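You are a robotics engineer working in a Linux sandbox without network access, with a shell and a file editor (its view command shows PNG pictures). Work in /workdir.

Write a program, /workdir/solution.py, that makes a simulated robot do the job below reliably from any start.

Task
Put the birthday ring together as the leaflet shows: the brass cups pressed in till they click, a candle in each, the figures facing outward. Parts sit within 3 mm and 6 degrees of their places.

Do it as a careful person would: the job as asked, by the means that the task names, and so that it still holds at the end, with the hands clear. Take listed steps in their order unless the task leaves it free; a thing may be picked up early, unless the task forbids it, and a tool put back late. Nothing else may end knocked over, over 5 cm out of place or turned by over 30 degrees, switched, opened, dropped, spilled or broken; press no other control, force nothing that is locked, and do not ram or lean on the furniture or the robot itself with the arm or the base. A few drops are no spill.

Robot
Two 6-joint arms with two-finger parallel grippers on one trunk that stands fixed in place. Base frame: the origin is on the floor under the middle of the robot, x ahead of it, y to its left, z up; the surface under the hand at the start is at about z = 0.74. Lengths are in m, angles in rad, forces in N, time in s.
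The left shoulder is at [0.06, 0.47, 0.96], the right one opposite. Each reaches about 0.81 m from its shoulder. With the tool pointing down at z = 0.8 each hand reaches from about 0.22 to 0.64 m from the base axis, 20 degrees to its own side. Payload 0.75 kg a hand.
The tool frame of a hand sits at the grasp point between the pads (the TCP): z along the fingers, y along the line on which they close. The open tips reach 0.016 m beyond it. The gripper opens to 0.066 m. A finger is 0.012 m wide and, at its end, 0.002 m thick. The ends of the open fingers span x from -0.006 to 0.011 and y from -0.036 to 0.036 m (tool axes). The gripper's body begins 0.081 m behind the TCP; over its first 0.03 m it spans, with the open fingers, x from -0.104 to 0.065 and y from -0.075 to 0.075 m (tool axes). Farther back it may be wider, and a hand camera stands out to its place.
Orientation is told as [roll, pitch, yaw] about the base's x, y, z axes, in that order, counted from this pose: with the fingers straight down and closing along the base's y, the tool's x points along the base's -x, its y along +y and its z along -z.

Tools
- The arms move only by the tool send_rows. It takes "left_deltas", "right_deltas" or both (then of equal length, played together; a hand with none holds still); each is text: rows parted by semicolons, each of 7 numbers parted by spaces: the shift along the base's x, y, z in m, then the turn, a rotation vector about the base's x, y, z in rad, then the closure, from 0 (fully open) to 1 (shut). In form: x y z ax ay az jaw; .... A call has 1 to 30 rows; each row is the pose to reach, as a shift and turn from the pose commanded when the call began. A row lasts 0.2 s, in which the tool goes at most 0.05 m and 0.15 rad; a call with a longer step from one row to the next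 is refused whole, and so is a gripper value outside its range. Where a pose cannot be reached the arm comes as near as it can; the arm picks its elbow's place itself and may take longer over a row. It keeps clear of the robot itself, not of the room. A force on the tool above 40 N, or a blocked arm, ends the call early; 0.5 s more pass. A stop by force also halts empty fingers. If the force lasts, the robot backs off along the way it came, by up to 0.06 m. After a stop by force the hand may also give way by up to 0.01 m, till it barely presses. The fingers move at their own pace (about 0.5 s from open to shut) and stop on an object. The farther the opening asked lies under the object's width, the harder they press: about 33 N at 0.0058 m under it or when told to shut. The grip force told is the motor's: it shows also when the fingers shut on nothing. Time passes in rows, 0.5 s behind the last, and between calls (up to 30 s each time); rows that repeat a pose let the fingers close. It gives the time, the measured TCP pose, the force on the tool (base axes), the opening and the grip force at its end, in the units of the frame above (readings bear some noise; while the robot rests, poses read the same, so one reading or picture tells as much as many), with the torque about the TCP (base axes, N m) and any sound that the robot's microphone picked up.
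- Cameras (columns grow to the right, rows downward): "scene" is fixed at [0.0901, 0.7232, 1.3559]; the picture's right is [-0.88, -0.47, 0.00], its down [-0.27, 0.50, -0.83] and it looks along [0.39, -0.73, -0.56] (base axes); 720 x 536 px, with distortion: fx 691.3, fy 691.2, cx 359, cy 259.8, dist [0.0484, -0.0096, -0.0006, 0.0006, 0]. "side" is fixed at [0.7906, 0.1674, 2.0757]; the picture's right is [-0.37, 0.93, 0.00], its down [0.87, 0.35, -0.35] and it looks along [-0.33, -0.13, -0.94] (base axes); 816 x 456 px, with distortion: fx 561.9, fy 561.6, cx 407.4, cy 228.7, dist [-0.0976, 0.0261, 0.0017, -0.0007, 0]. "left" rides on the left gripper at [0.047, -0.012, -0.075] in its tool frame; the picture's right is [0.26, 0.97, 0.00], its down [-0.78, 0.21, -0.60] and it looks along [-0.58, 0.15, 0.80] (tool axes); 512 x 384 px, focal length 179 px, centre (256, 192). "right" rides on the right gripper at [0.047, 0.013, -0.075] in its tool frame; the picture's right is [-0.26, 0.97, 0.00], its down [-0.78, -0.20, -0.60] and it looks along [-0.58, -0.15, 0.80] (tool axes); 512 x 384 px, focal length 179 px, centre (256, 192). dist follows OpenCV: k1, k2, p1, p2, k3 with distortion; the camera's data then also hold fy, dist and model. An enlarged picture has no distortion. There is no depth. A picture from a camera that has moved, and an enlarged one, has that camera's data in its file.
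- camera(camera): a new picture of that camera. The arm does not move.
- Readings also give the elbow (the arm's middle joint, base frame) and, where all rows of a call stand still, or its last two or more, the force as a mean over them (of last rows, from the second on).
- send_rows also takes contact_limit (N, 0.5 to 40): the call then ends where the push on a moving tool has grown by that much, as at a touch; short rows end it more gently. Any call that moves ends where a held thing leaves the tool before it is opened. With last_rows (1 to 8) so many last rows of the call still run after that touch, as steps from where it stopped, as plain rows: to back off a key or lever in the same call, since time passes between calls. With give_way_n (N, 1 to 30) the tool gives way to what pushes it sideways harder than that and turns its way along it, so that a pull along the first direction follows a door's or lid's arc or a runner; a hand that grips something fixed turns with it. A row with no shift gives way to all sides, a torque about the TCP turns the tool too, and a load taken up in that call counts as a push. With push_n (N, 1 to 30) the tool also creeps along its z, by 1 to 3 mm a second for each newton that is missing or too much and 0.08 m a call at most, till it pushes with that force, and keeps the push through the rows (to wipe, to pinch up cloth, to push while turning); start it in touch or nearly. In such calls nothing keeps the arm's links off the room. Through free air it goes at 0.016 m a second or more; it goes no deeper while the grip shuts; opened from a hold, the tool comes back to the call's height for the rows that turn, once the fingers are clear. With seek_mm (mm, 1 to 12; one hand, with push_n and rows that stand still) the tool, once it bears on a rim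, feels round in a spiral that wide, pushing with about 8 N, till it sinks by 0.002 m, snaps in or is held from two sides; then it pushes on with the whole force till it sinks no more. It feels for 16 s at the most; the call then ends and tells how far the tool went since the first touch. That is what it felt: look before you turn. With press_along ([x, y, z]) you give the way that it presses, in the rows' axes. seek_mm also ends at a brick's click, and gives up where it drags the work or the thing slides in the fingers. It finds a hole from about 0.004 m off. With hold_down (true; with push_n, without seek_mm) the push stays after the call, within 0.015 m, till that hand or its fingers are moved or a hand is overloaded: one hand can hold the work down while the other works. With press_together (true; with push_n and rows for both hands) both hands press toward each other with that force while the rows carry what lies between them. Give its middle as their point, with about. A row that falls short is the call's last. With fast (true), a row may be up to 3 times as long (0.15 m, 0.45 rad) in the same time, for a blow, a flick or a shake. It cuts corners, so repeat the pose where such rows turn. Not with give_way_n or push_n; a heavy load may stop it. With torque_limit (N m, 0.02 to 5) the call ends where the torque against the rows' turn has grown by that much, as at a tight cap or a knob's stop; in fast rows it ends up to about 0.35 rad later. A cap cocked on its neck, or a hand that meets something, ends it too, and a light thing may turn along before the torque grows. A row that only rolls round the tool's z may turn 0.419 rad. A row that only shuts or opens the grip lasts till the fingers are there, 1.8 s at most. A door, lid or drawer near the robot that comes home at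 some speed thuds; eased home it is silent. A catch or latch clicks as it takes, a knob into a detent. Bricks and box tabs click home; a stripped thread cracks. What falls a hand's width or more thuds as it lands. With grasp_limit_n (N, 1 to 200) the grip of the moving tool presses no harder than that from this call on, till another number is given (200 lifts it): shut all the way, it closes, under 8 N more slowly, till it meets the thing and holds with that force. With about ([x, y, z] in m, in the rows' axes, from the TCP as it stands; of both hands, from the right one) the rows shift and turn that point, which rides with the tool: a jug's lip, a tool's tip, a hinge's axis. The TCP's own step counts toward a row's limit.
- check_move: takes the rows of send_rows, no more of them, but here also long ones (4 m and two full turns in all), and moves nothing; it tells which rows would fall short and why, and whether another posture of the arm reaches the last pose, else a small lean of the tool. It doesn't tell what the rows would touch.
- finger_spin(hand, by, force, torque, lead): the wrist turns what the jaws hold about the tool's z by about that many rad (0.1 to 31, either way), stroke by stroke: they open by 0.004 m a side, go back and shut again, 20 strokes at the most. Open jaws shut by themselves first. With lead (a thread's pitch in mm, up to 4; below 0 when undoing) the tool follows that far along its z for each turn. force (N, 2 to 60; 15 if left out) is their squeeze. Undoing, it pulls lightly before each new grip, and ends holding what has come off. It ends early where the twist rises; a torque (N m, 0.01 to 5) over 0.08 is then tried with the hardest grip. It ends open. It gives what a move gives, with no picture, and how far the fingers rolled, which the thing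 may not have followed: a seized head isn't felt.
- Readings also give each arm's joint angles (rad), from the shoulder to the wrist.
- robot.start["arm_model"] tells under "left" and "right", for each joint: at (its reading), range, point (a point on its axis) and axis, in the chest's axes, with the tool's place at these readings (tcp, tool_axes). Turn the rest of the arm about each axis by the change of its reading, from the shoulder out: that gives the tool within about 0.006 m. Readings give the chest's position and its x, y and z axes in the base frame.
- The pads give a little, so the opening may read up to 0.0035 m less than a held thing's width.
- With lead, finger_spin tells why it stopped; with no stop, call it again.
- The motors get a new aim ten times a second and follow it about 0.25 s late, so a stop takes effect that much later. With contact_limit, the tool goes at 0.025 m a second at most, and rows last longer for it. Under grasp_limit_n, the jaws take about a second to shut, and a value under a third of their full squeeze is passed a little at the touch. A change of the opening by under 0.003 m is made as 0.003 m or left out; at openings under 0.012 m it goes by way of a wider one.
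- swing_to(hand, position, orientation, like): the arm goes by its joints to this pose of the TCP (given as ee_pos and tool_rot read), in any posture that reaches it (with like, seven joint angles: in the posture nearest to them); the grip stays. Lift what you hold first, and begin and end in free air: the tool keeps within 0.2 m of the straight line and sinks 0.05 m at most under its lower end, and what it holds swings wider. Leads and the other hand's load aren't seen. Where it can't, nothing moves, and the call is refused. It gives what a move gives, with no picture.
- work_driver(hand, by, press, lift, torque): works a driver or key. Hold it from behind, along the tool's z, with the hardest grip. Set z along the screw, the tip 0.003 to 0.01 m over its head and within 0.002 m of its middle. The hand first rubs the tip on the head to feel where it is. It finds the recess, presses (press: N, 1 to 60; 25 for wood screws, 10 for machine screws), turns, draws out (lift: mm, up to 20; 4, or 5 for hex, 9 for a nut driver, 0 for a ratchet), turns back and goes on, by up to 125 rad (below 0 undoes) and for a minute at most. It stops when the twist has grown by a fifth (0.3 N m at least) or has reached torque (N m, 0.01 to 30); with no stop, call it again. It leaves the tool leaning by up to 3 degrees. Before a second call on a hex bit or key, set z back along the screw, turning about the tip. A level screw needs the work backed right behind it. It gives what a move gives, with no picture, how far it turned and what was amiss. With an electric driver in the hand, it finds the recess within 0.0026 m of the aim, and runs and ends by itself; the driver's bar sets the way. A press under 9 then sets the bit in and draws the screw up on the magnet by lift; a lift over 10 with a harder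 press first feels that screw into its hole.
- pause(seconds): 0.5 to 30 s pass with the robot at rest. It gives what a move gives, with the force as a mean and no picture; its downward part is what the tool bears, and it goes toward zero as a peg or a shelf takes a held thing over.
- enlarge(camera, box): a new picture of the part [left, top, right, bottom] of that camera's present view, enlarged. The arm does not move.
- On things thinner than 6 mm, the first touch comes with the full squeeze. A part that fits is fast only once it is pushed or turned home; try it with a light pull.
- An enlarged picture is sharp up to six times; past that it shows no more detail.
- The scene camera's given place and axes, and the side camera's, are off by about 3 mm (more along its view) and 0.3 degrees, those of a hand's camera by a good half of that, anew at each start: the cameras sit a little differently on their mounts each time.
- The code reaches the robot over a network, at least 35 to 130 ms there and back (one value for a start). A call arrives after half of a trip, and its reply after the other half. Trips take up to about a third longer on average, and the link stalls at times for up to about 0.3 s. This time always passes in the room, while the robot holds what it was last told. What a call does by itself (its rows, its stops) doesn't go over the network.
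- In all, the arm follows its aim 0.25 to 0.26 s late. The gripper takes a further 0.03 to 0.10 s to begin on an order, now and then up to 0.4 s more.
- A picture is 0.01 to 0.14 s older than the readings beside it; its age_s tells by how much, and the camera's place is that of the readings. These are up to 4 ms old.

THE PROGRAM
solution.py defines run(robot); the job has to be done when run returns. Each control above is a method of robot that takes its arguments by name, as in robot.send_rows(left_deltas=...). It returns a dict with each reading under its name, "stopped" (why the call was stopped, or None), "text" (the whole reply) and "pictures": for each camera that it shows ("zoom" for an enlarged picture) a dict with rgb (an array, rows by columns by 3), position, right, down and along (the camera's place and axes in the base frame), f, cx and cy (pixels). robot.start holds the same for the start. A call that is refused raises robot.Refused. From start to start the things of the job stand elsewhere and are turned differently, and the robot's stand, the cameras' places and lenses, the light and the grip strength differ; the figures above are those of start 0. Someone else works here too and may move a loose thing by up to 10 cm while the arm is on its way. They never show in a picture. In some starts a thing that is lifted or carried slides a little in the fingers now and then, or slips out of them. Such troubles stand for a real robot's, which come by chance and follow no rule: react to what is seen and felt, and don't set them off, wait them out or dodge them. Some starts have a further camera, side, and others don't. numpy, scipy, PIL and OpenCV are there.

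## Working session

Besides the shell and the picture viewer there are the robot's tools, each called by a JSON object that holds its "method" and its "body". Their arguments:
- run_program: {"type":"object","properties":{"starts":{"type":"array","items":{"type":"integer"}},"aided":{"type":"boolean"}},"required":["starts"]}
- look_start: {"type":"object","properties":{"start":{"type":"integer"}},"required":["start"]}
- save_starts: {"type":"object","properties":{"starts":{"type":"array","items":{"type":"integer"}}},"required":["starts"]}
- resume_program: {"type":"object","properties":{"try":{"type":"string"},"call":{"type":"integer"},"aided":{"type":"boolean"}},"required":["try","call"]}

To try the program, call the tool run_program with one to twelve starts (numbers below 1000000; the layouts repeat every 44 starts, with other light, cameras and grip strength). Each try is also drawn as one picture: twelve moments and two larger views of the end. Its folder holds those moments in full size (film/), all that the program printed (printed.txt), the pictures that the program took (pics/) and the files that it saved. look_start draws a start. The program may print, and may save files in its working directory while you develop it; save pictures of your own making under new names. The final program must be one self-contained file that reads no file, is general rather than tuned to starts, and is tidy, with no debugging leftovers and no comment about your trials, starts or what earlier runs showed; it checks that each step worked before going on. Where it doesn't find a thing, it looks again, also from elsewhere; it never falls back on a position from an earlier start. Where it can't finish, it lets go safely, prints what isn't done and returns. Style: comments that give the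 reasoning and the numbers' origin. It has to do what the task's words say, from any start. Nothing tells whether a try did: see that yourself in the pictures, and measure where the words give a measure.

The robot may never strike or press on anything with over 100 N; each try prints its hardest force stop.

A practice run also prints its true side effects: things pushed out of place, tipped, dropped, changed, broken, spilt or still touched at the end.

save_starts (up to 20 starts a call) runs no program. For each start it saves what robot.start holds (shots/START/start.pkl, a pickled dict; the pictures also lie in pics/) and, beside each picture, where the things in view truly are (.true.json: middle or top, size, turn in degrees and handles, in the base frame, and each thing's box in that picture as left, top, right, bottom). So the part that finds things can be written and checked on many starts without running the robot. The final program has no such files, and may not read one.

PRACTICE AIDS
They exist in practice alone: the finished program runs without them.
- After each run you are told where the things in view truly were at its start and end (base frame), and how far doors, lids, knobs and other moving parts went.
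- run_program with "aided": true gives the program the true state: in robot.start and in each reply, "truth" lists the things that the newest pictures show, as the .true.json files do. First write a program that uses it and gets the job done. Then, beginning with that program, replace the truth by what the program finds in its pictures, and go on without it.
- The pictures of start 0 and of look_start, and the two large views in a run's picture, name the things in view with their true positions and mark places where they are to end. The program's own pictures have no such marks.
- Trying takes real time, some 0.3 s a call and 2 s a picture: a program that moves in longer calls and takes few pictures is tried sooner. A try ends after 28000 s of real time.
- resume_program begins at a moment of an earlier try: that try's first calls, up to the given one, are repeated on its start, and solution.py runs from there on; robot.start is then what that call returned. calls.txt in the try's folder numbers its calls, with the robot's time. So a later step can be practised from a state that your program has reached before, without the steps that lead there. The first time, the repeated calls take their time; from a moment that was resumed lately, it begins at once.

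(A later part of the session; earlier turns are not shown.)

```bash
cd /workdir; cat tools/t_grip.py; time python3 tools/t_grip.py 2>&1 | tail -40
```

```text
from t_survey import *
from g_room import *
class TB: columns=np.zeros((0,4)); leaflet=None
base=fixed_room(TB)
class R: start=pickle.load(open(f'/workdir/shots/0/start.pkl','rb'))
A=[Arm(R,h) for h in('right','left')]
print(len(hand_points(A[0],.04)))
t=time.time()
for s in range(44):
    P=truth_bodies(things(s)); out=[]
    for i,(k,T) in enumerate(P):
        room=Room(np.vstack([columns(*p) for j,p in enumerate(P) if j!=i]),base)
        c=np.array([grip_costs(a,k,T,room)[0]+[g.cost for g in GRIPS[k]] for a in A])
        if c.min()>4: out.append((k,T[:2,3].round(3).tolist(),round(yaw_of(T)/DEG),round(c.min(),1)))
    if out: print(s,out)
print(time.time()-t)
2026
0 [('blue', [0.538, 0.017], -174, np.float64(4.3)), ('candle', [0.562, -0.109], 180, np.float64(4.6))]
5 [('candle', [0.544, -0.059], -166, np.float64(4.7)), ('candle', [0.553, -0.097], -166, np.float64(7.1)), ('candle', [0.562, -0.135], -166, np.float64(5.0)), ('five', [0.656, -0.218], 66, np.float64(5.1))]
7 [('blue', [0.527, -0.004], 82, np.float64(5.5)), ('candle', [0.632, -0.198], 178, np.float64(4.7)), ('candle', [0.63, -0.237], 178, np.float64(7.1)), ('candle', [0.629, -0.276], 178, np.float64(4.5))]
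8 [('candle', [0.525, -0.054], 180, np.float64(5.0)), ('heart', [0.544, 0.013], 6, np.float64(9.8)), ('cup', [0.674, -0.18], -32, np.float64(4.4))]
9 [('cup', [0.716, -0.271], -49, np.float64(4.7))]
10 [('heart', [0.722, -0.274], 148, np.float64(inf))]
12 [('candle', [0.576, -0.063], 174, np.float64(7.5)), ('candle', [0.572, -0.102], 174, np.float64(5.2))]
13 [('candle', [0.605, -0.118], 177, np.float64(6.9)), ('candle', [0.603, -0.157], 177, np.float64(5.5)), ('candle', [0.602, -0.196], 177, np.float64(4.2))]
14 [('blue', [0.561, 0.031], -3, np.float64(6.5)), ('candle', [0.585, -0.115], -168, np.float64(4.4)), ('candle', [0.593, -0.153], -168, np.float64(7.1)), ('candle', [0.601, -0.191], -168, np.float64(6.6)), ('candle', [0.61, -0.23], -168, np.float64(9.8))]
15 [('flower', [0.568, -0.029], -158, np.float64(5.1)), ('cup', [0.646, -0.2], 69, np.float64(6.8))]
16 [('candle', [0.621, -0.106], 175, np.float64(7.4)), ('candle', [0.617, -0.145], 175, np.float64(6.8)), ('candle', [0.614, -0.184], 175, np.float64(6.5))]
18 [('candle', [0.61, -0.07], 174, np.float64(10.4)), ('candle', [0.606, -0.108], 174, np.float64(7.0)), ('candle', [0.602, -0.147], 174, np.float64(6.3)), ('five', [0.69, -0.186], -177, np.float64(7.2))]
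19 [('yellow', [0.227, 0.322], 90, np.float64(6.5))]
20 [('five', [0.543, -0.004], -156, np.float64(4.6))]
21 [('candle', [0.637, -0.206], 177, np.float64(4.8)), ('candle', [0.635, -0.245], 177, np.float64(4.8)), ('candle', [0.633, -0.284], 177, np.float64(4.7))]
22 [('green', [0.505, 0.033], 79, np.float64(4.2))]
23 [('heart', [0.221, -0.184], 97, np.float64(4.3))]
24 [('blue', [0.554, 0.003], 44, np.float64(4.3)), ('green', [0.621, 0.177], -107, np.float64(5.3)), ('candle', [0.622, -0.177], -175, np.float64(4.3)), ('candle', [0.625, -0.216], -175, np.float64(7.1)), ('candle', [0.629, -0.255], -175, np.float64(6.3)), ('candle', [0.632, -0.293], -175, np.float64(5.1))]
25 [('flower', [0.668, -0.377], 128, np.float64(4.7))]
26 [('candle', [0.566, -0.077], -176, np.float64(6.5)), ('candle', [0.568, -0.116], -176, np.float64(5.9)), ('flower', [0.534, -0.001], -32, np.float64(4.4))]
27 [('candle', [0.561, -0.043], 179, np.float64(6.8)), ('candle', [0.56, -0.082], 179, np.float64(5.9))]
36 [('candle', [0.549, -0.095], 177, np.float64(4.2))]
39 [('candle', [0.588, -0.158], 180, np.float64(4.3)), ('heart', [0.675, -0.261], 68, np.float64(16.4)), ('flower', [0.581, 0.091], 16, np.float64(6.9))]
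41 [('candle', [0.612, -0.055], -152, np.float64(6.5)), ('candle', [0.63, -0.089], -152, np.float64(8.1)), ('candle', [0.649, -0.124], -152, np.float64(13.3)), ('candle', [0.667, -0.158], -152, np.float64(13.2)), ('candle', [0.685, -0.193], -152, np.float64(5.7))]
42 [('five', [0.691, -0.258], 165, np.float64(5.4))]
43 [('blue', [0.599, -0.029], -77, np.float64(19.1)), ('flower', [0.614, -0.157], -149, np.float64(inf))]
30.358747005462646
real	0m30.799s
user	0m30.863s
sys	0m0.100s
```

```bash
cd /workdir; ls; wc -l src/*
```

```text
calib.pkl
pics
runs
shots
solution.py
src
start0
tools
      0 src/__pycache__
    117 src/a_geometry.py
    176 src/b_shapes.py
    335 src/c_vision.py
    297 src/d_arm.py
    235 src/e_finding.py
    128 src/f_table.py
    158 src/g_room.py
    326 src/h_world.py
      6 src/header.txt
    165 src/i_plan.py
    264 src/j_errand.py
    288 src/k_job.py
   2495 total
```

```bash
cd /workdir; cat src/header.txt src/a_geometry.py src/b_shapes.py
```

```text
"""Puts the birthday ring together: four quarters, five cups, five candles and three figures.

The hands' own cameras do all the seeing. A first tour over the table finds the parts and shows how
far each arm truly lies from its readings. Then the leaflet's steps are done in their order, each as
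look, pick, look, place and look again; whatever has moved, slid or dropped is searched for anew.
"""
import contextlib
import itertools

import cv2
import numpy as np
from scipy import ndimage

MM = 1e-3
DEG = np.pi / 180
TABLE = 0.74                       # height of the table top, from the robot's data sheet
UP = np.array([0.0, 0.0, 1.0])
DOWN = np.diag([-1.0, 1.0, -1.0])  # tool axes with the fingers straight down


# ---------------------------------------------------------------- poses

def turn(vector):
    """Rotation matrix of a rotation vector."""
    return cv2.Rodrigues(np.asarray(vector, float))[0]


def turn_vector(R):
    """Rotation vector of a rotation matrix."""
    axis = 0.5 * np.array([R[2, 1] - R[1, 2], R[0, 2] - R[2, 0], R[1, 0] - R[0, 1]])
    sine, cosine = np.linalg.norm(axis), 0.5 * (np.trace(R) - 1)
    if cosine < -0.99:
        return cv2.Rodrigues(np.ascontiguousarray(R))[0].ravel()
    return axis * (np.arctan2(sine, cosine) / sine if sine > 1e-12 else 1.0)


def rotation(angle, i, j):
    """Rotations from axis i toward axis j, for one angle or an array of them."""
    R = np.tile(np.eye(3), np.shape(angle) + (1, 1))
    R[..., i, i] = R[..., j, j] = np.cos(angle)
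    R[..., j, i], R[..., i, j] = np.sin(angle), -np.sin(angle)
    return R


def rot_x(angle):
    return rotation(angle, 1, 2)


def rot_y(angle):
    return rotation(angle, 2, 0)


def rot_z(angle):
    return rotation(angle, 0, 1)


def pose(R=None, p=(0, 0, 0)):
    T = np.eye(4)
    if R is not None:
        T[:3, :3] = R
    T[:3, 3] = p
    return T


def inverse(T):
    return pose(T[:3, :3].T, -T[:3, :3].T @ T[:3, 3])


def apply(T, points):
    if T.ndim > 2:
        return points @ T[:, :3, :3].swapaxes(1, 2) + T[:, None, :3, 3]
    return np.asarray(points) @ T[:3, :3].T + T[:3, 3]


def shifted(T, shift):
    return pose(T[:3, :3], T[:3, 3] + shift)


def nudged(T, step):
    """T moved by a shift and a turn about its own origin, both in base axes."""
    return pose(turn(step[3:]) @ T[:3, :3], T[:3, 3] + step[:3])


def difference(T, origin):
    """The step for which nudged(origin, step) is T."""
    return np.r_[T[:3, 3] - origin[:3, 3], turn_vector(T[:3, :3] @ origin[:3, :3].T)]


def flat(x, y, yaw=0.0, z=TABLE):
    return pose(rot_z(yaw), (x, y, z))


def yaw_of(T):
    return np.arctan2(T[1, 0], T[0, 0])


def lean_of(T):
    """Angle between a thing's own z axis and the vertical."""
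    return np.arccos(np.clip(T[2, 2], -1, 1))


def wrap(angle):
    return (angle + np.pi) % (2 * np.pi) - np.pi


def unit(v):
    return v / np.maximum(np.linalg.norm(v, axis=-1, keepdims=True), 1e-12)


def norm(v):
    return np.linalg.norm(v, axis=-1)


def cross(a, b):
    return np.stack([a[..., 1] * b[..., 2] - a[..., 2] * b[..., 1],
                     a[..., 2] * b[..., 0] - a[..., 0] * b[..., 2],
                     a[..., 0] * b[..., 1] - a[..., 1] * b[..., 0]], -1)


def aligning(a, b):
    """The smallest rotation that takes the direction a to the direction b."""
    axis = cross(a, b)
    return turn(unit(axis) * np.arctan2(norm(axis), a @ b))
from a_geometry import *


# ---------------------------------------------------------------- shapes of the parts
# All sizes were measured in enlarged pictures of the parts. A part's origin lies under its
# middle, with z up. A quarter has y outward and its knob at +x; a figure's front faces -y.

class Solid:
    """A closed surface through a stack of rings, each running counter-clockwise."""

    def __init__(self, rings, colour):
        self.colour = colour
        self.rings = a = np.asarray(rings, float) * MM
        b = np.roll(a, -1, 1)
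        self.quads = np.stack([a[:-1], b[:-1], b[1:], a[1:]], 2)
        caps = [np.broadcast_to(sign * cross(a[i], b[i]).sum(0), a[:1].shape)
                for i, sign in ((0, -1), (-1, 1))]
        self.normals = unit(np.concatenate([caps[0], cross(b[1:] - a[:-1], a[1:] - b[:-1]), caps[1]]))
        self.middles = np.concatenate([a[:1], self.quads.mean(2), a[-1:]])

    def facing(self, eye):
        return ((eye - self.middles) * self.normals).sum(-1) > 0

    def contour(self, eye):
        """The edges between faces turned to the eye and faces turned away, solid on the left."""
        front = self.facing(eye)
        a, b = self.rings, np.roll(self.rings, -1, 1)
        above, below = front[1:] & ~front[:-1], front[:-1] & ~front[1:]
        side, before = front[1:-1], np.roll(front[1:-1], 1, 1)
        rising, falling = before & ~side, side & ~before
        return (np.concatenate([a[above], b[below], a[:-1][rising], a[1:][falling]]),
                np.concatenate([b[above], a[below], a[1:][rising], a[:-1][falling]]))


def arc(x, y, radius, start, end, count):
    angle = np.linspace(start, end, count) * DEG
    return np.c_[x + radius * np.cos(angle), y + radius * np.sin(angle)]


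def lathe(profile, colour):
    circle = arc(0, 0, 1, 0, 360, 33)[:-1]
    return Solid([np.c_[circle * r, np.full(len(circle), z)] for r, z in profile], colour)


def plate(outline, colour):
    """A figure's plate: its outline in x and z, 12 mm thick."""
    x, z = np.asarray(outline, float).T
    return Solid([np.c_[x, np.full(len(x), y), z] for y in (6.0, -6.0)], colour)


RING_RADIUS = 82 * MM              # the circle through the holes; the ring is 44 mm wide
RING_HEIGHT = 18 * MM
HOLES = np.array([[side * RING_RADIUS * np.sin(22.5 * DEG),
                   RING_RADIUS * (np.cos(22.5 * DEG) - 1), RING_HEIGHT] for side in (1, -1)])
HOLE_RADIUS = 8.25 * MM
CHAMFER = 0.8 * MM                 # on the upper edges of a quarter and of its holes
NEXT_QUARTER = pose(rot_z(np.pi / 2), (-RING_RADIUS, -RING_RADIUS, 0))
KNOB = (rot_z(45 * DEG) @ [82, -9, 0] - [0, 82, 0]) * MM
SOCKET = apply(NEXT_QUARTER, KNOB)


def quarter_outline(inset, gap=0.2, knob=7.5, neck=4.5, socket=8.0, slot=5.0, reach=9.0):
    """Outline in mm, drawn in the first quadrant round the ring's centre and then turned."""
    outer, inner, end = 104 - inset, 60 + inset, gap + inset
    knob, neck, socket, slot = knob - inset, neck - inset, socket + inset, slot + inset
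    a, b = np.arcsin(end / outer) / DEG, np.arcsin(end / inner) / DEG
    k, s = np.arcsin(neck / knob) / DEG, np.arcsin(slot / socket) / DEG
    points = np.vstack([
        arc(0, 0, outer, a, 90 - a, 31), [[end, 82 + slot]],
        arc(reach, 82, socket, 180 - s, s - 180, 19), [[end, 82 - slot]],
        arc(0, 0, inner, 90 - b, b, 23), [[82 - neck, end]],
        arc(82, -reach, knob, 90 + k, 450 - k, 19), [[82 + neck, end]]])
    return points @ rot_z(45 * DEG)[:2, :2].T - [0, 82]


def quarter_solids(colour):
    return [Solid([np.c_[o, np.full(len(o), z)] for o, z in
                   ((quarter_outline(0), 0), (quarter_outline(0), 17.2), (quarter_outline(0.8), 18))],
                  colour)]


def heart_outline():
    t = np.linspace(2.4, -2.4, 37)
    return np.c_[20.8 * np.sin(t) ** 3,
                 32.5 + 1.3 * (13 * np.cos(t) - 5 * np.cos(2 * t) - 2 * np.cos(3 * t) - np.cos(4 * t))]


def flower_outline():
    petals = [arc(12.7 * np.cos(a * DEG), 35.6 + 12.7 * np.sin(a * DEG), 8.7, a - 77, a + 77, 9)[:-1]
              for a in (-30, 30, 90, 150, 210)]
    return np.vstack(petals + [[[-8.5, 20.9], [-6.5, 17], [6.5, 17]]])


FIVE_OUTLINE = np.array([
    (7, 16.5), (10, 19.5), (12, 25), (12.5, 32), (12, 40), (10, 45.5), (7, 48), (3, 48.8), (0, 48.3),
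    (-2.2, 46.5), (-2.2, 52.6), (11, 52.6), (11, 62), (-11.7, 62), (-12, 36.5), (-2.3, 36.5),
    (-2, 38.5), (0, 40.3), (2.2, 38), (2.2, 25.5), (0, 23.2), (-2.2, 25.5), (-2.3, 32), (-12.5, 32),
    (-12.3, 24), (-10.5, 19.5), (-7, 16.5)])
# Turned parts are given by their radius at each height.
PEG = [(7, 0), (8, 1), (8, 11), (11, 11), (11, 14.5), (8, 17)]
CUP = [(7, 0), (8, 1), (8, 10), (10.5, 10), (12.5, 25)]
# How far each part goes into its hole, a candle into its cup, or a knob into its socket.
DEPTH = {"cup": 10 * MM, "candle": 15 * MM, "five": 11 * MM, "flower": 11 * MM, "heart": 11 * MM}
CUP_HEIGHT = 25 * MM
CUP_RIM, CUP_MOUTH, CUP_FLOOR = 12.5 * MM, 7.4 * MM, 6.3 * MM     # radii
CANDLE = [(5, 0), (6, 1.2), (6, 72), (2, 80)]

# A finger's cross-sections in the tool frame: z, x from and to, and y from and to beyond half
# the opening. They were fitted to the fingers' silhouettes in the hand cameras' pictures.
FINGER = np.array([(-72, -18, 17, 12, 27), (-58, -24, 20, 7.7, 28), (-50, -25, 29.5, 6.6, 25),
                   (-42, -22, 23.5, 5.2, 23), (-34, -17.5, 18.5, 4.1, 23), (0, -7.7, 12.7, 1.1, 7.1),
                   (16, -1, 7.3, 0.1, 1)])
OPEN = 66 * MM


def finger_solids(width, sections=FINGER):
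    solids = []
    for side in (1, -1):
        rings = []
        for z, x0, x1, *across in sections:
            y0, y1 = sorted(side * (width / 2 / MM + y) for y in across)
            rings.append([(x0, y0, z), (x1, y0, z), (x1, y1, z), (x0, y1, z)])
        solids.append(Solid(rings, "dark"))
    return solids


SOLIDS = {colour: quarter_solids(colour) for colour in ("blue", "green", "yellow", "red")}
SOLIDS.update(cup=[lathe(CUP, "brass")], candle=[lathe(CANDLE, "wax")],
              five=[plate(FIVE_OUTLINE, "purple"), lathe(PEG, "wood")],
              flower=[plate(flower_outline(), "orange"), lathe(PEG, "wood")],
              heart=[plate(heart_outline(), "pink"), lathe(PEG, "wood")],
              fingertips=finger_solids(OPEN, FINGER[-3:]))
QUARTERS = ("blue", "green", "yellow", "red")
FIGURES = ("five", "flower", "heart")
DEPTH.update(dict.fromkeys(QUARTERS, RING_HEIGHT))


def points_within(outline, spacing):
    """A grid of points (mm) that lie well inside an outline."""
    contour = np.asarray(outline, np.float32)
    steps = np.arange(-30, 31) * float(spacing)
    return np.array([(u, v) for u in steps for v in steps
                     if cv2.pointPolygonTest(contour, (u, v), True) > 1.5])


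def core_points(kind):
    """Points inside the coloured body of a part."""
    if kind in QUARTERS:
        return np.insert(points_within(quarter_outline(0), 8), 2, 10, axis=1) * MM
    if kind == "candle":
        return np.outer(np.arange(15, 68, 4), UP) * MM
    if kind == "cup":
        section = points_within(CUP + [(-r, z) for r, z in CUP[::-1]], 4)
        return np.vstack([np.insert(section, axis, 0, axis=1) for axis in (0, 1)]) * MM
    return np.insert(points_within(SOLIDS[kind][0].rings[0][:, ::2] / MM, 5), 1, 0, axis=1) * MM


def corners(kind):
    return np.vstack([solid.rings.reshape(-1, 3) for solid in SOLIDS[kind]])


def resting_poses(kind, on_ring=False):
    """The ways in which a part can rest on the table, upright first, or also on and in the ring."""
    tips = {"cup": (0, 80, 180), "candle": (0, 90)}.get(kind, (0,) if kind in QUARTERS else (0, 97, -97))
    poses = [pose(rot_x(tip * DEG)) for tip in tips]
    poses = [shifted(T, UP * (TABLE - apply(T, corners(kind))[:, 2].min())) for T in poses]
    if on_ring and kind not in QUARTERS:
        seat = RING_HEIGHT - DEPTH[kind] + (CUP_HEIGHT - DEPTH["cup"]) * (kind == "candle")
        poses += [shifted(T, UP * RING_HEIGHT) for T in poses] + [shifted(poses[0], UP * seat)]
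    if kind == "candle":
        poses[0][2, 3] += 5 * MM   # in its rack a candle stands on 5 mm of wood
    return poses


COUNTS = dict.fromkeys(QUARTERS + FIGURES, 1) | {"cup": 5, "candle": 5}
CORES = {kind: core_points(kind) for kind in COUNTS}
```

```bash
cd /workdir; cat src/g_room.py src/i_plan.py
```

```text
from f_table import *


# ---------------------------------------------------------------- room for the hands

MARGINS = np.array([1.5, 3, 5, 8, 12, 18]) * MM
DECK = (0.177, 0.835)              # front edge and top of the slab on which the arms stand
# The gripper's body as boxes in the right tool's frame (mm), measured in pictures of it: the
# fingers' rail, the camera, the second camera's case and the wrist.
BODY = [((-28, 28), (-75, 75), (-106, -81)), ((20, 65), (2, 24), (-88, -64)),
        ((-110, -25), (-22, 22), (-142, -95)), ((-30, 30), (-25, 25), (-200, -106))]


def spaced(low, high, step=8.0):
    return np.linspace(low, high, int(np.ceil((high - low) / step)) + 1)


def box_points(*spans):
    """Points on the faces of a box, closer together than a candle is thick."""
    points = np.stack(np.meshgrid(*(spaced(*span) for span in spans)), -1).reshape(-1, 3)
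    return points[((points == points.min(0)) | (points == points.max(0))).any(1)]


BODY_POINTS = np.vstack([box_points(*box) for box in BODY]) * MM


def finger_points(width):
    points = []
    for z in spaced(FINGER[0, 0], FINGER[-1, 0], 5.5):
        x0, x1, y0, y1 = (np.interp(z, FINGER[:, 0], column) for column in FINGER.T[1:])
        points.append(box_points((x0, x1), (y0, y1), (z, z)) * MM + [0, width / 2, 0])
    return np.vstack(points + [p * [1, -1, 1] for p in points])


def hand_points(arm, width):
    return np.vstack([finger_points(width), BODY_POINTS * [1, arm.side, 1]])


def part_points(kind):
    return np.vstack([corners(kind)[::2], CORES[kind]])


class Room:
    """Heights of all that stands on the table, one map for each margin by which it is grown.

    Everything counts as solid down to the table, so a pose that is clear can be reached from above.
    """

    ORIGIN, SHAPE, PIXEL = np.array([0.0, -0.75]), (640, 1000), 1.5 * MM

    def __init__(self, cylinders=np.zeros((0, 4)), base=None, deck=DECK[1]):
        self.maps = np.zeros((len(MARGINS), *self.SHAPE), np.float32)
        cylinders = cylinders[np.argsort(cylinders[:, 3])]
        centres = np.rint((cylinders[:, :2] - self.ORIGIN) / self.PIXEL * 8).astype(int).tolist()
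        for heights, margin in zip(self.maps, MARGINS):
            for (row, column), (_, _, radius, top) in zip(centres, cylinders):
                cv2.circle(heights, (column, row), int((radius + margin) / self.PIXEL * 8),
                           top + margin, -1, shift=3)
            rows = int((DECK[0] + margin) / self.PIXEL) + 1
            heights[:rows] = np.maximum(heights[:rows], deck + margin)
        if base is not None:
            np.maximum(self.maps, base.maps, out=self.maps)

    def clearance(self, points):
        """The widest margin that a set of points keeps, for each of several sets; 0 if none."""
        cells = np.rint((points[..., :2] - self.ORIGIN) / self.PIXEL).astype(int)
        rows, cols = np.moveaxis(np.clip(cells, 0, np.array(self.SHAPE) - 1), -1, 0)
        clear = [(points[..., 2] > heights[rows, cols]).all(-1) for heights in self.maps]
        return np.r_[0, MARGINS][np.sum(clear, 0)]


def fixed_room(table):
    """The room that the racks, other people's things, the leaflet and the robot's deck leave."""
    cylinders = [table.columns]
    if table.leaflet is not None:
        u, v = np.meshgrid(spaced(-LEAFLET_SIZE[0] / 2, LEAFLET_SIZE[0] / 2, 4 * MM),
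                           spaced(0, LEAFLET_SIZE[1], 8 * MM))
        face = apply(table.leaflet, np.c_[u.ravel(), v.ravel(), np.zeros(u.size)])
        cylinders.append(np.insert(face, 2, 3 * MM, axis=1))
    return Room(np.vstack(cylinders))


# ---------------------------------------------------------------- grips

PINCH = np.array([2.5, 0.0, 8.0]) * MM     # where the pads press, in the tool frame


class Grip:
    """A way to hold a part: the tool's pose in the part's frame, with the width that it pinches."""

    def __init__(self, point, yaw, lean, width, cost=0.0, back=0.0):
        R = rot_z(yaw) @ rot_y(lean * DEG) @ DOWN
        self.T = pose(R, np.asarray(point) * MM - R @ PINCH - R[:, 2] * back * MM)
        self.width, self.lean = width * MM, lean
        self.opening = self.width + 14 * MM
        # A leaning hand hides more of the work, and its errors grow.
        self.cost = cost + (lean / 20) ** 2


def grips_of(kind):
    """Grips lean only about the line on which the fingers close, so the pads stay flat on the part."""
    leans = (0, 8, -8, 16, -16, 24, -24, 32, -32, 40, -40)
    if kind in QUARTERS:
        return [Grip((82 * np.sin(at * DEG), 82 * np.cos(at * DEG) - 82, 11.5), yaw - at * DEG, lean, 44,
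                     (at / 25) ** 2)
                for at in (0, 14, -14, 28, -28) for yaw in (0, np.pi) for lean in leans + (48, -48)]
    # The steep grips take a part that lies on its side, and set it on its foot.
    steep = (45, -45, 54, -54)
    if kind == "cup":
        return ([Grip((0, 0, 24), 0, lean, 25) for lean in leans]
                + [Grip((0, 0, 23), 0, lean, 25) for lean in steep + (90, -90, 135, -135)])
    if kind == "candle":
        return ([Grip((0, 0, 55), 0, lean, 12) for lean in leans]
                + [Grip((0, 0, 50), 0, lean, 12, back=6) for lean in steep + (90, -90)])
    yaws = (0, np.pi) if kind == "five" else (0,)
    height, widest, across = {"five": (48, 36, 25), "flower": (42, 35.6, 39), "heart": (36, 37.5, 42)}[kind]
    return ([Grip((0, 0, height), yaw, lean, 12) for yaw in yaws for lean in leans]
            + [Grip((0, 0, widest), yaw + np.pi / 2, lean, across, 3, back=5)
               for yaw in yaws for lean in steep + (90, -90, 0, 20, -20, 35, -35)])


GRIPS = {kind: grips_of(kind) for kind in COUNTS}


def twins(kind, T):
    """The poses in which a part looks as it does at T."""
    if kind in QUARTERS or kind == "five":
        return T[None]
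    # Round parts are counted from a level y axis, along which fingers can close on a lying one.
    first = np.arctan2(-T[2, 1], -T[2, 0]) if kind not in FIGURES and abs(T[2, 2]) < 0.9 else 0.0
    angles = first + np.arange(0, 360, 180 if kind in FIGURES else 15) * DEG
    return np.array([T @ pose(rot_z(angle)) for angle in angles])


def grip_costs(arm, kind, T, room):
    """For each grip of a part at T, what it costs this arm (inf: impossible) and the part's pose."""
    poses = twins(kind, T)
    costs, chosen = np.full(len(GRIPS[kind]), np.inf), [T] * len(GRIPS[kind])
    shapes = {}
    for i, grip in enumerate(GRIPS[kind]):
        tools = poses @ grip.T
        raised = tools + pose(None, UP * 0.05) - np.eye(4)
        index = np.flatnonzero((np.abs(tools[:, 2, 1]) < 0.1) & (tools[:, 2, 2] < -np.cos(56 * DEG)))
        index = index[arm.reaches(tools[index], 0.03) & arm.reaches(raised[index], -0.06)]
        if len(index) == 0:
            continue
        if grip.opening not in shapes:
            shapes[grip.opening] = hand_points(arm, grip.opening)
        points = apply(tools[index], shapes[grip.opening])
        clearance = room.clearance(points) * (points[:, -len(BODY_POINTS):, 2].min(1) > TABLE + 6 * MM)
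        q = arm.joints(tools[index])
        # Clearance counts most; then an elbow neither stretched nor folded, and a straight wrist.
        cost = ((9 * MM / np.maximum(clearance, 1e-6)) ** 2 + (np.maximum(1.15 - q[:, 2], 0) / 0.2) ** 2
                + (np.maximum(EASY_ELBOW - q[:, 2], 0) / 0.05) ** 2 + (np.maximum(q[:, 2] - 2.1, 0) / 0.3) ** 2
                + 0.5 * q[:, 3] ** 2 + 0.3 * (q[:, 5] / 2) ** 2)
        if clearance.max() > 0:
            costs[i], chosen[i] = cost.min(), poses[index[cost.argmin()]]
    return costs, chosen
from h_world import *


# ---------------------------------------------------------------- planning

# What the leaflet shows in each quarter's two holes: first the one near its knob.
LEAFLET = {"blue": ("cup", "flower"), "green": ("cup", "cup"), "yellow": ("five", "cup"),
           "red": ("cup", "heart")}
MOVE_COST = 6.0                    # of one more pick and place, on the scale of the grips' costs


def quarter_places(ring):
    return [ring @ pose(rot_z(i * np.pi / 2)) @ pose(None, (0, RING_RADIUS, 0)) for i in range(4)]


def seat_in(hole, kind):
    """The pose of a cup or figure in a quarter's hole; a figure's front faces outward."""
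    return pose(rot_z(np.pi + (22.5 if hole else -22.5) * DEG), HOLES[hole] - UP * DEPTH[kind])


def gap_between(a, b):
    """The least distance between two sets of upright cylinders, or between each of several a and b."""
    gaps = norm(a[..., :, None, :2] - b[:, :2]) - a[..., :, None, 2] - b[:, 2]
    return gaps.min((-1, -2), initial=1.0)


class Stand:
    """A pose at which a part rests, with what each grip costs each arm there."""

    def __init__(self, world, kind, T, room, extra=0.0):
        self.kind, self.T = kind, T
        costs, self.poses = zip(*(grip_costs(arm, kind, T, room) for arm in world.arms))
        self.costs = np.array(costs) + np.array([grip.cost for grip in GRIPS[kind]]) / 2 + extra

    def to(self, other):
        return (self.costs + other.costs).min()


def pressing_room(room):
    """To press, the soft arm aims up to 6 cm under the cup, and the robot will not aim into its deck."""
    return Room(base=room, deck=DECK[1] + 0.06)


def pressing_stand(world, T, room):
    """What it costs to press on a cup in each of its grips' poses; a leaning wrist gives way."""
    return Stand(world, "cup", T, room, np.array([(grip.lean / 8) ** 2 for grip in GRIPS["cup"]]))


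class Move:
    """The best single pick and place between two stands."""

    def __init__(self, world, start, end, final):
        i, j = np.unravel_index((start.costs + end.costs).argmin(), start.costs.shape)
        self.arm, self.grip, self.final = world.arms[i], GRIPS[start.kind][j], final
        self.start, self.end = start.poses[i][j], end.poses[i][j]


def spare_places(world, thing, keep_out):
    """Poses on bare table, well apart from all else, at which a part can be put down for a while."""
    kind = thing.kind
    rests = resting_poses(kind)
    rests = rests[:1] if thing.T[2, 2] > 0.9 else [T for T in rests if T[2, 2] > -0.9]
    others = np.vstack([columns(*part) for part in world.known(thing)] + [keep_out] * (keep_out is not None))
    cells = world.table.cells[::5, ::5].reshape(-1, 2)
    reach = np.array([norm(cells - arm.shoulder[:2]) for arm in world.arms])
    keep = (reach.min(0) < 0.6) & (world.table.room_at(cells) > 25 * MM) & (cells[:, 0] > DECK[0] + 0.05)
    cells, reach = cells[keep], reach[:, keep]
    places = []
    for rest in rests:
        is_round = kind in ("cup", "candle") and rest[2, 2] > 0.9
        if kind == "candle" and is_round:
            continue               # a candle is too slender to be left standing on the table
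        for yaw in [0] if is_round else np.arange(0, 360, 45) * DEG:
            T = pose(rot_z(yaw)) @ rest
            shape = columns(kind, T)[::3 if kind in QUARTERS or T[2, 2] < 0.9 else 1]
            shapes = shape + np.pad(cells, ((0, 0), (0, 2)))[:, None]
            gap = np.minimum(gap_between(shapes, others),
                             (world.table.room_at(shapes[..., :2]) - shape[:, 2]).min(1))
            # Room to work in counts most, then being near the part and in reach of both arms.
            cost = ((0.025 / np.maximum(gap, 1e-6)) ** 2 + 2 * norm(cells - thing.T[:2, 3])
                    + 10 * np.maximum(reach - 0.54, 0).sum(0))
            cost[gap < 12 * MM] = np.inf
            for _ in range(10 if is_round else 3):
                if np.isfinite(cost.min(initial=np.inf)):
                    best = cells[cost.argmin()]
                    places.append(shifted(T, np.r_[best, 0]))
                    cost[norm(cells - best) < 0.07] = np.inf
    return places


def plan_move(world, thing, goal, keep_out=None):
    """The first move on the cheapest way to the goal, or None. With a cylinder to keep out of, the
    move is to a spare place outside it."""
    aside = keep_out is not None
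    room = world.room(thing)
    start, end = (Stand(world, thing.kind, T, room) for T in (thing.T, goal))
    direct = np.inf if aside else start.to(end)
    if direct < 2 * MOVE_COST:
        return Move(world, start, end, True)
    stands = [Stand(world, thing.kind, T, room) for T in spare_places(world, thing, keep_out)]
    # A part set aside has only to be out of the way, so a goal that is blocked now does not count.
    left = np.array([min(stand.to(end), 50 if aside else np.inf) for stand in stands])
    between = np.array([[a.to(b) for b in stands] for a in stands]) + MOVE_COST
    for _ in range(2 if stands else 0):
        left = np.minimum(left, (between + left).min(1))
    total = np.array([start.to(stand) for stand in stands]) + MOVE_COST + left
    if total.min(initial=np.inf) < direct:
        return Move(world, start, stands[total.argmin()], False)
    return Move(world, start, end, True) if np.isfinite(direct) else None


def in_the_way(world, ring):
    """The loose parts that lie where the ring, or a quarter that comes before them, is to go."""
    places = [columns(kind, T)[::2] for kind, T in zip(QUARTERS, quarter_places(ring))]
    joined = len(world.ring)
    blocking = []
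    for thing in world.things:
        shape = columns(thing.kind, thing.T)
        if thing.kind in QUARTERS:
            gaps = [gap_between(shape[::2], place) for place in places[joined:QUARTERS.index(thing.kind)]]
        else:
            gaps = norm(shape[:, :2] - ring[:2, 3]) - shape[:, 2] - 104 * MM
        if not thing.seated and min(gaps, default=1.0) < 12 * MM:
            blocking.append(thing)
    return blocking


def plan_ring(world):
    """Where to build the ring: on bare table, in easy reach, with few parts to clear away first."""
    cells = world.table.cells[::4, ::4].reshape(-1, 2)
    cells = cells[(world.table.room_at(cells) > 0.118) & (cells[:, 0] > DECK[0] + 0.13)]
    # Cups, candles and figures are set best with the hand upright, which it is to 0.55 m out.
    far = np.array([norm(cells - arm.shoulder[:2]) + RING_RADIUS for arm in world.arms])
    candles = np.mean([thing.T[:3, 3] for thing in world.of_kind("candle")], 0)
    nearer = np.argmin([norm(candles - arm.shoulder) for arm in world.arms])
    effort = (np.maximum(far[nearer] - 0.55, 0) / 0.03) ** 2 + (np.maximum(far[1 - nearer] - 0.62, 0) / 0.04) ** 2
    rough = []
    for i in np.argsort(effort)[:120]:
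        for yaw in np.arange(0, 360, 30) * DEG:
            ring = flat(*cells[i], yaw)
            rough.append((effort[i] + MOVE_COST * len(in_the_way(world, ring)), ring))
    rough.sort(key=lambda item: item[0])
    chosen = []
    for cost, ring in rough:
        if len(chosen) < 24 and all(norm(difference(ring, other) * [30, 30, 0, 0, 0, 2]) > 1 for _, other in chosen):
            chosen.append((cost, ring))
    starts = {thing: Stand(world, thing.kind, thing.T, world.room(thing))
              for thing in world.of_kind(*QUARTERS, *FIGURES)}
    room = pressing_room(world.fixed)

    def exact(cost, ring):
        places = dict(zip(QUARTERS, quarter_places(ring)))
        for kind, held in LEAFLET.items():
            for hole in np.flatnonzero(np.array(held) == "cup"):
                cost += min(pressing_stand(world, places[kind] @ seat_in(hole, "cup"), room).costs.min(), 20)
        for thing, start in starts.items():
            goal = places.get(thing.kind)
            for kind, held in LEAFLET.items():
                if thing.kind in held:
                    goal = places[kind] @ seat_in(held.index(thing.kind), thing.kind)
            end = Stand(world, thing.kind, goal, world.fixed)
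            cost += min(start.to(end), min(start.costs.min(), 20) + end.costs.min() + 1.5 * MOVE_COST)
        return cost

    return min(chosen, key=lambda item: exact(*item))[1] if chosen else None
```

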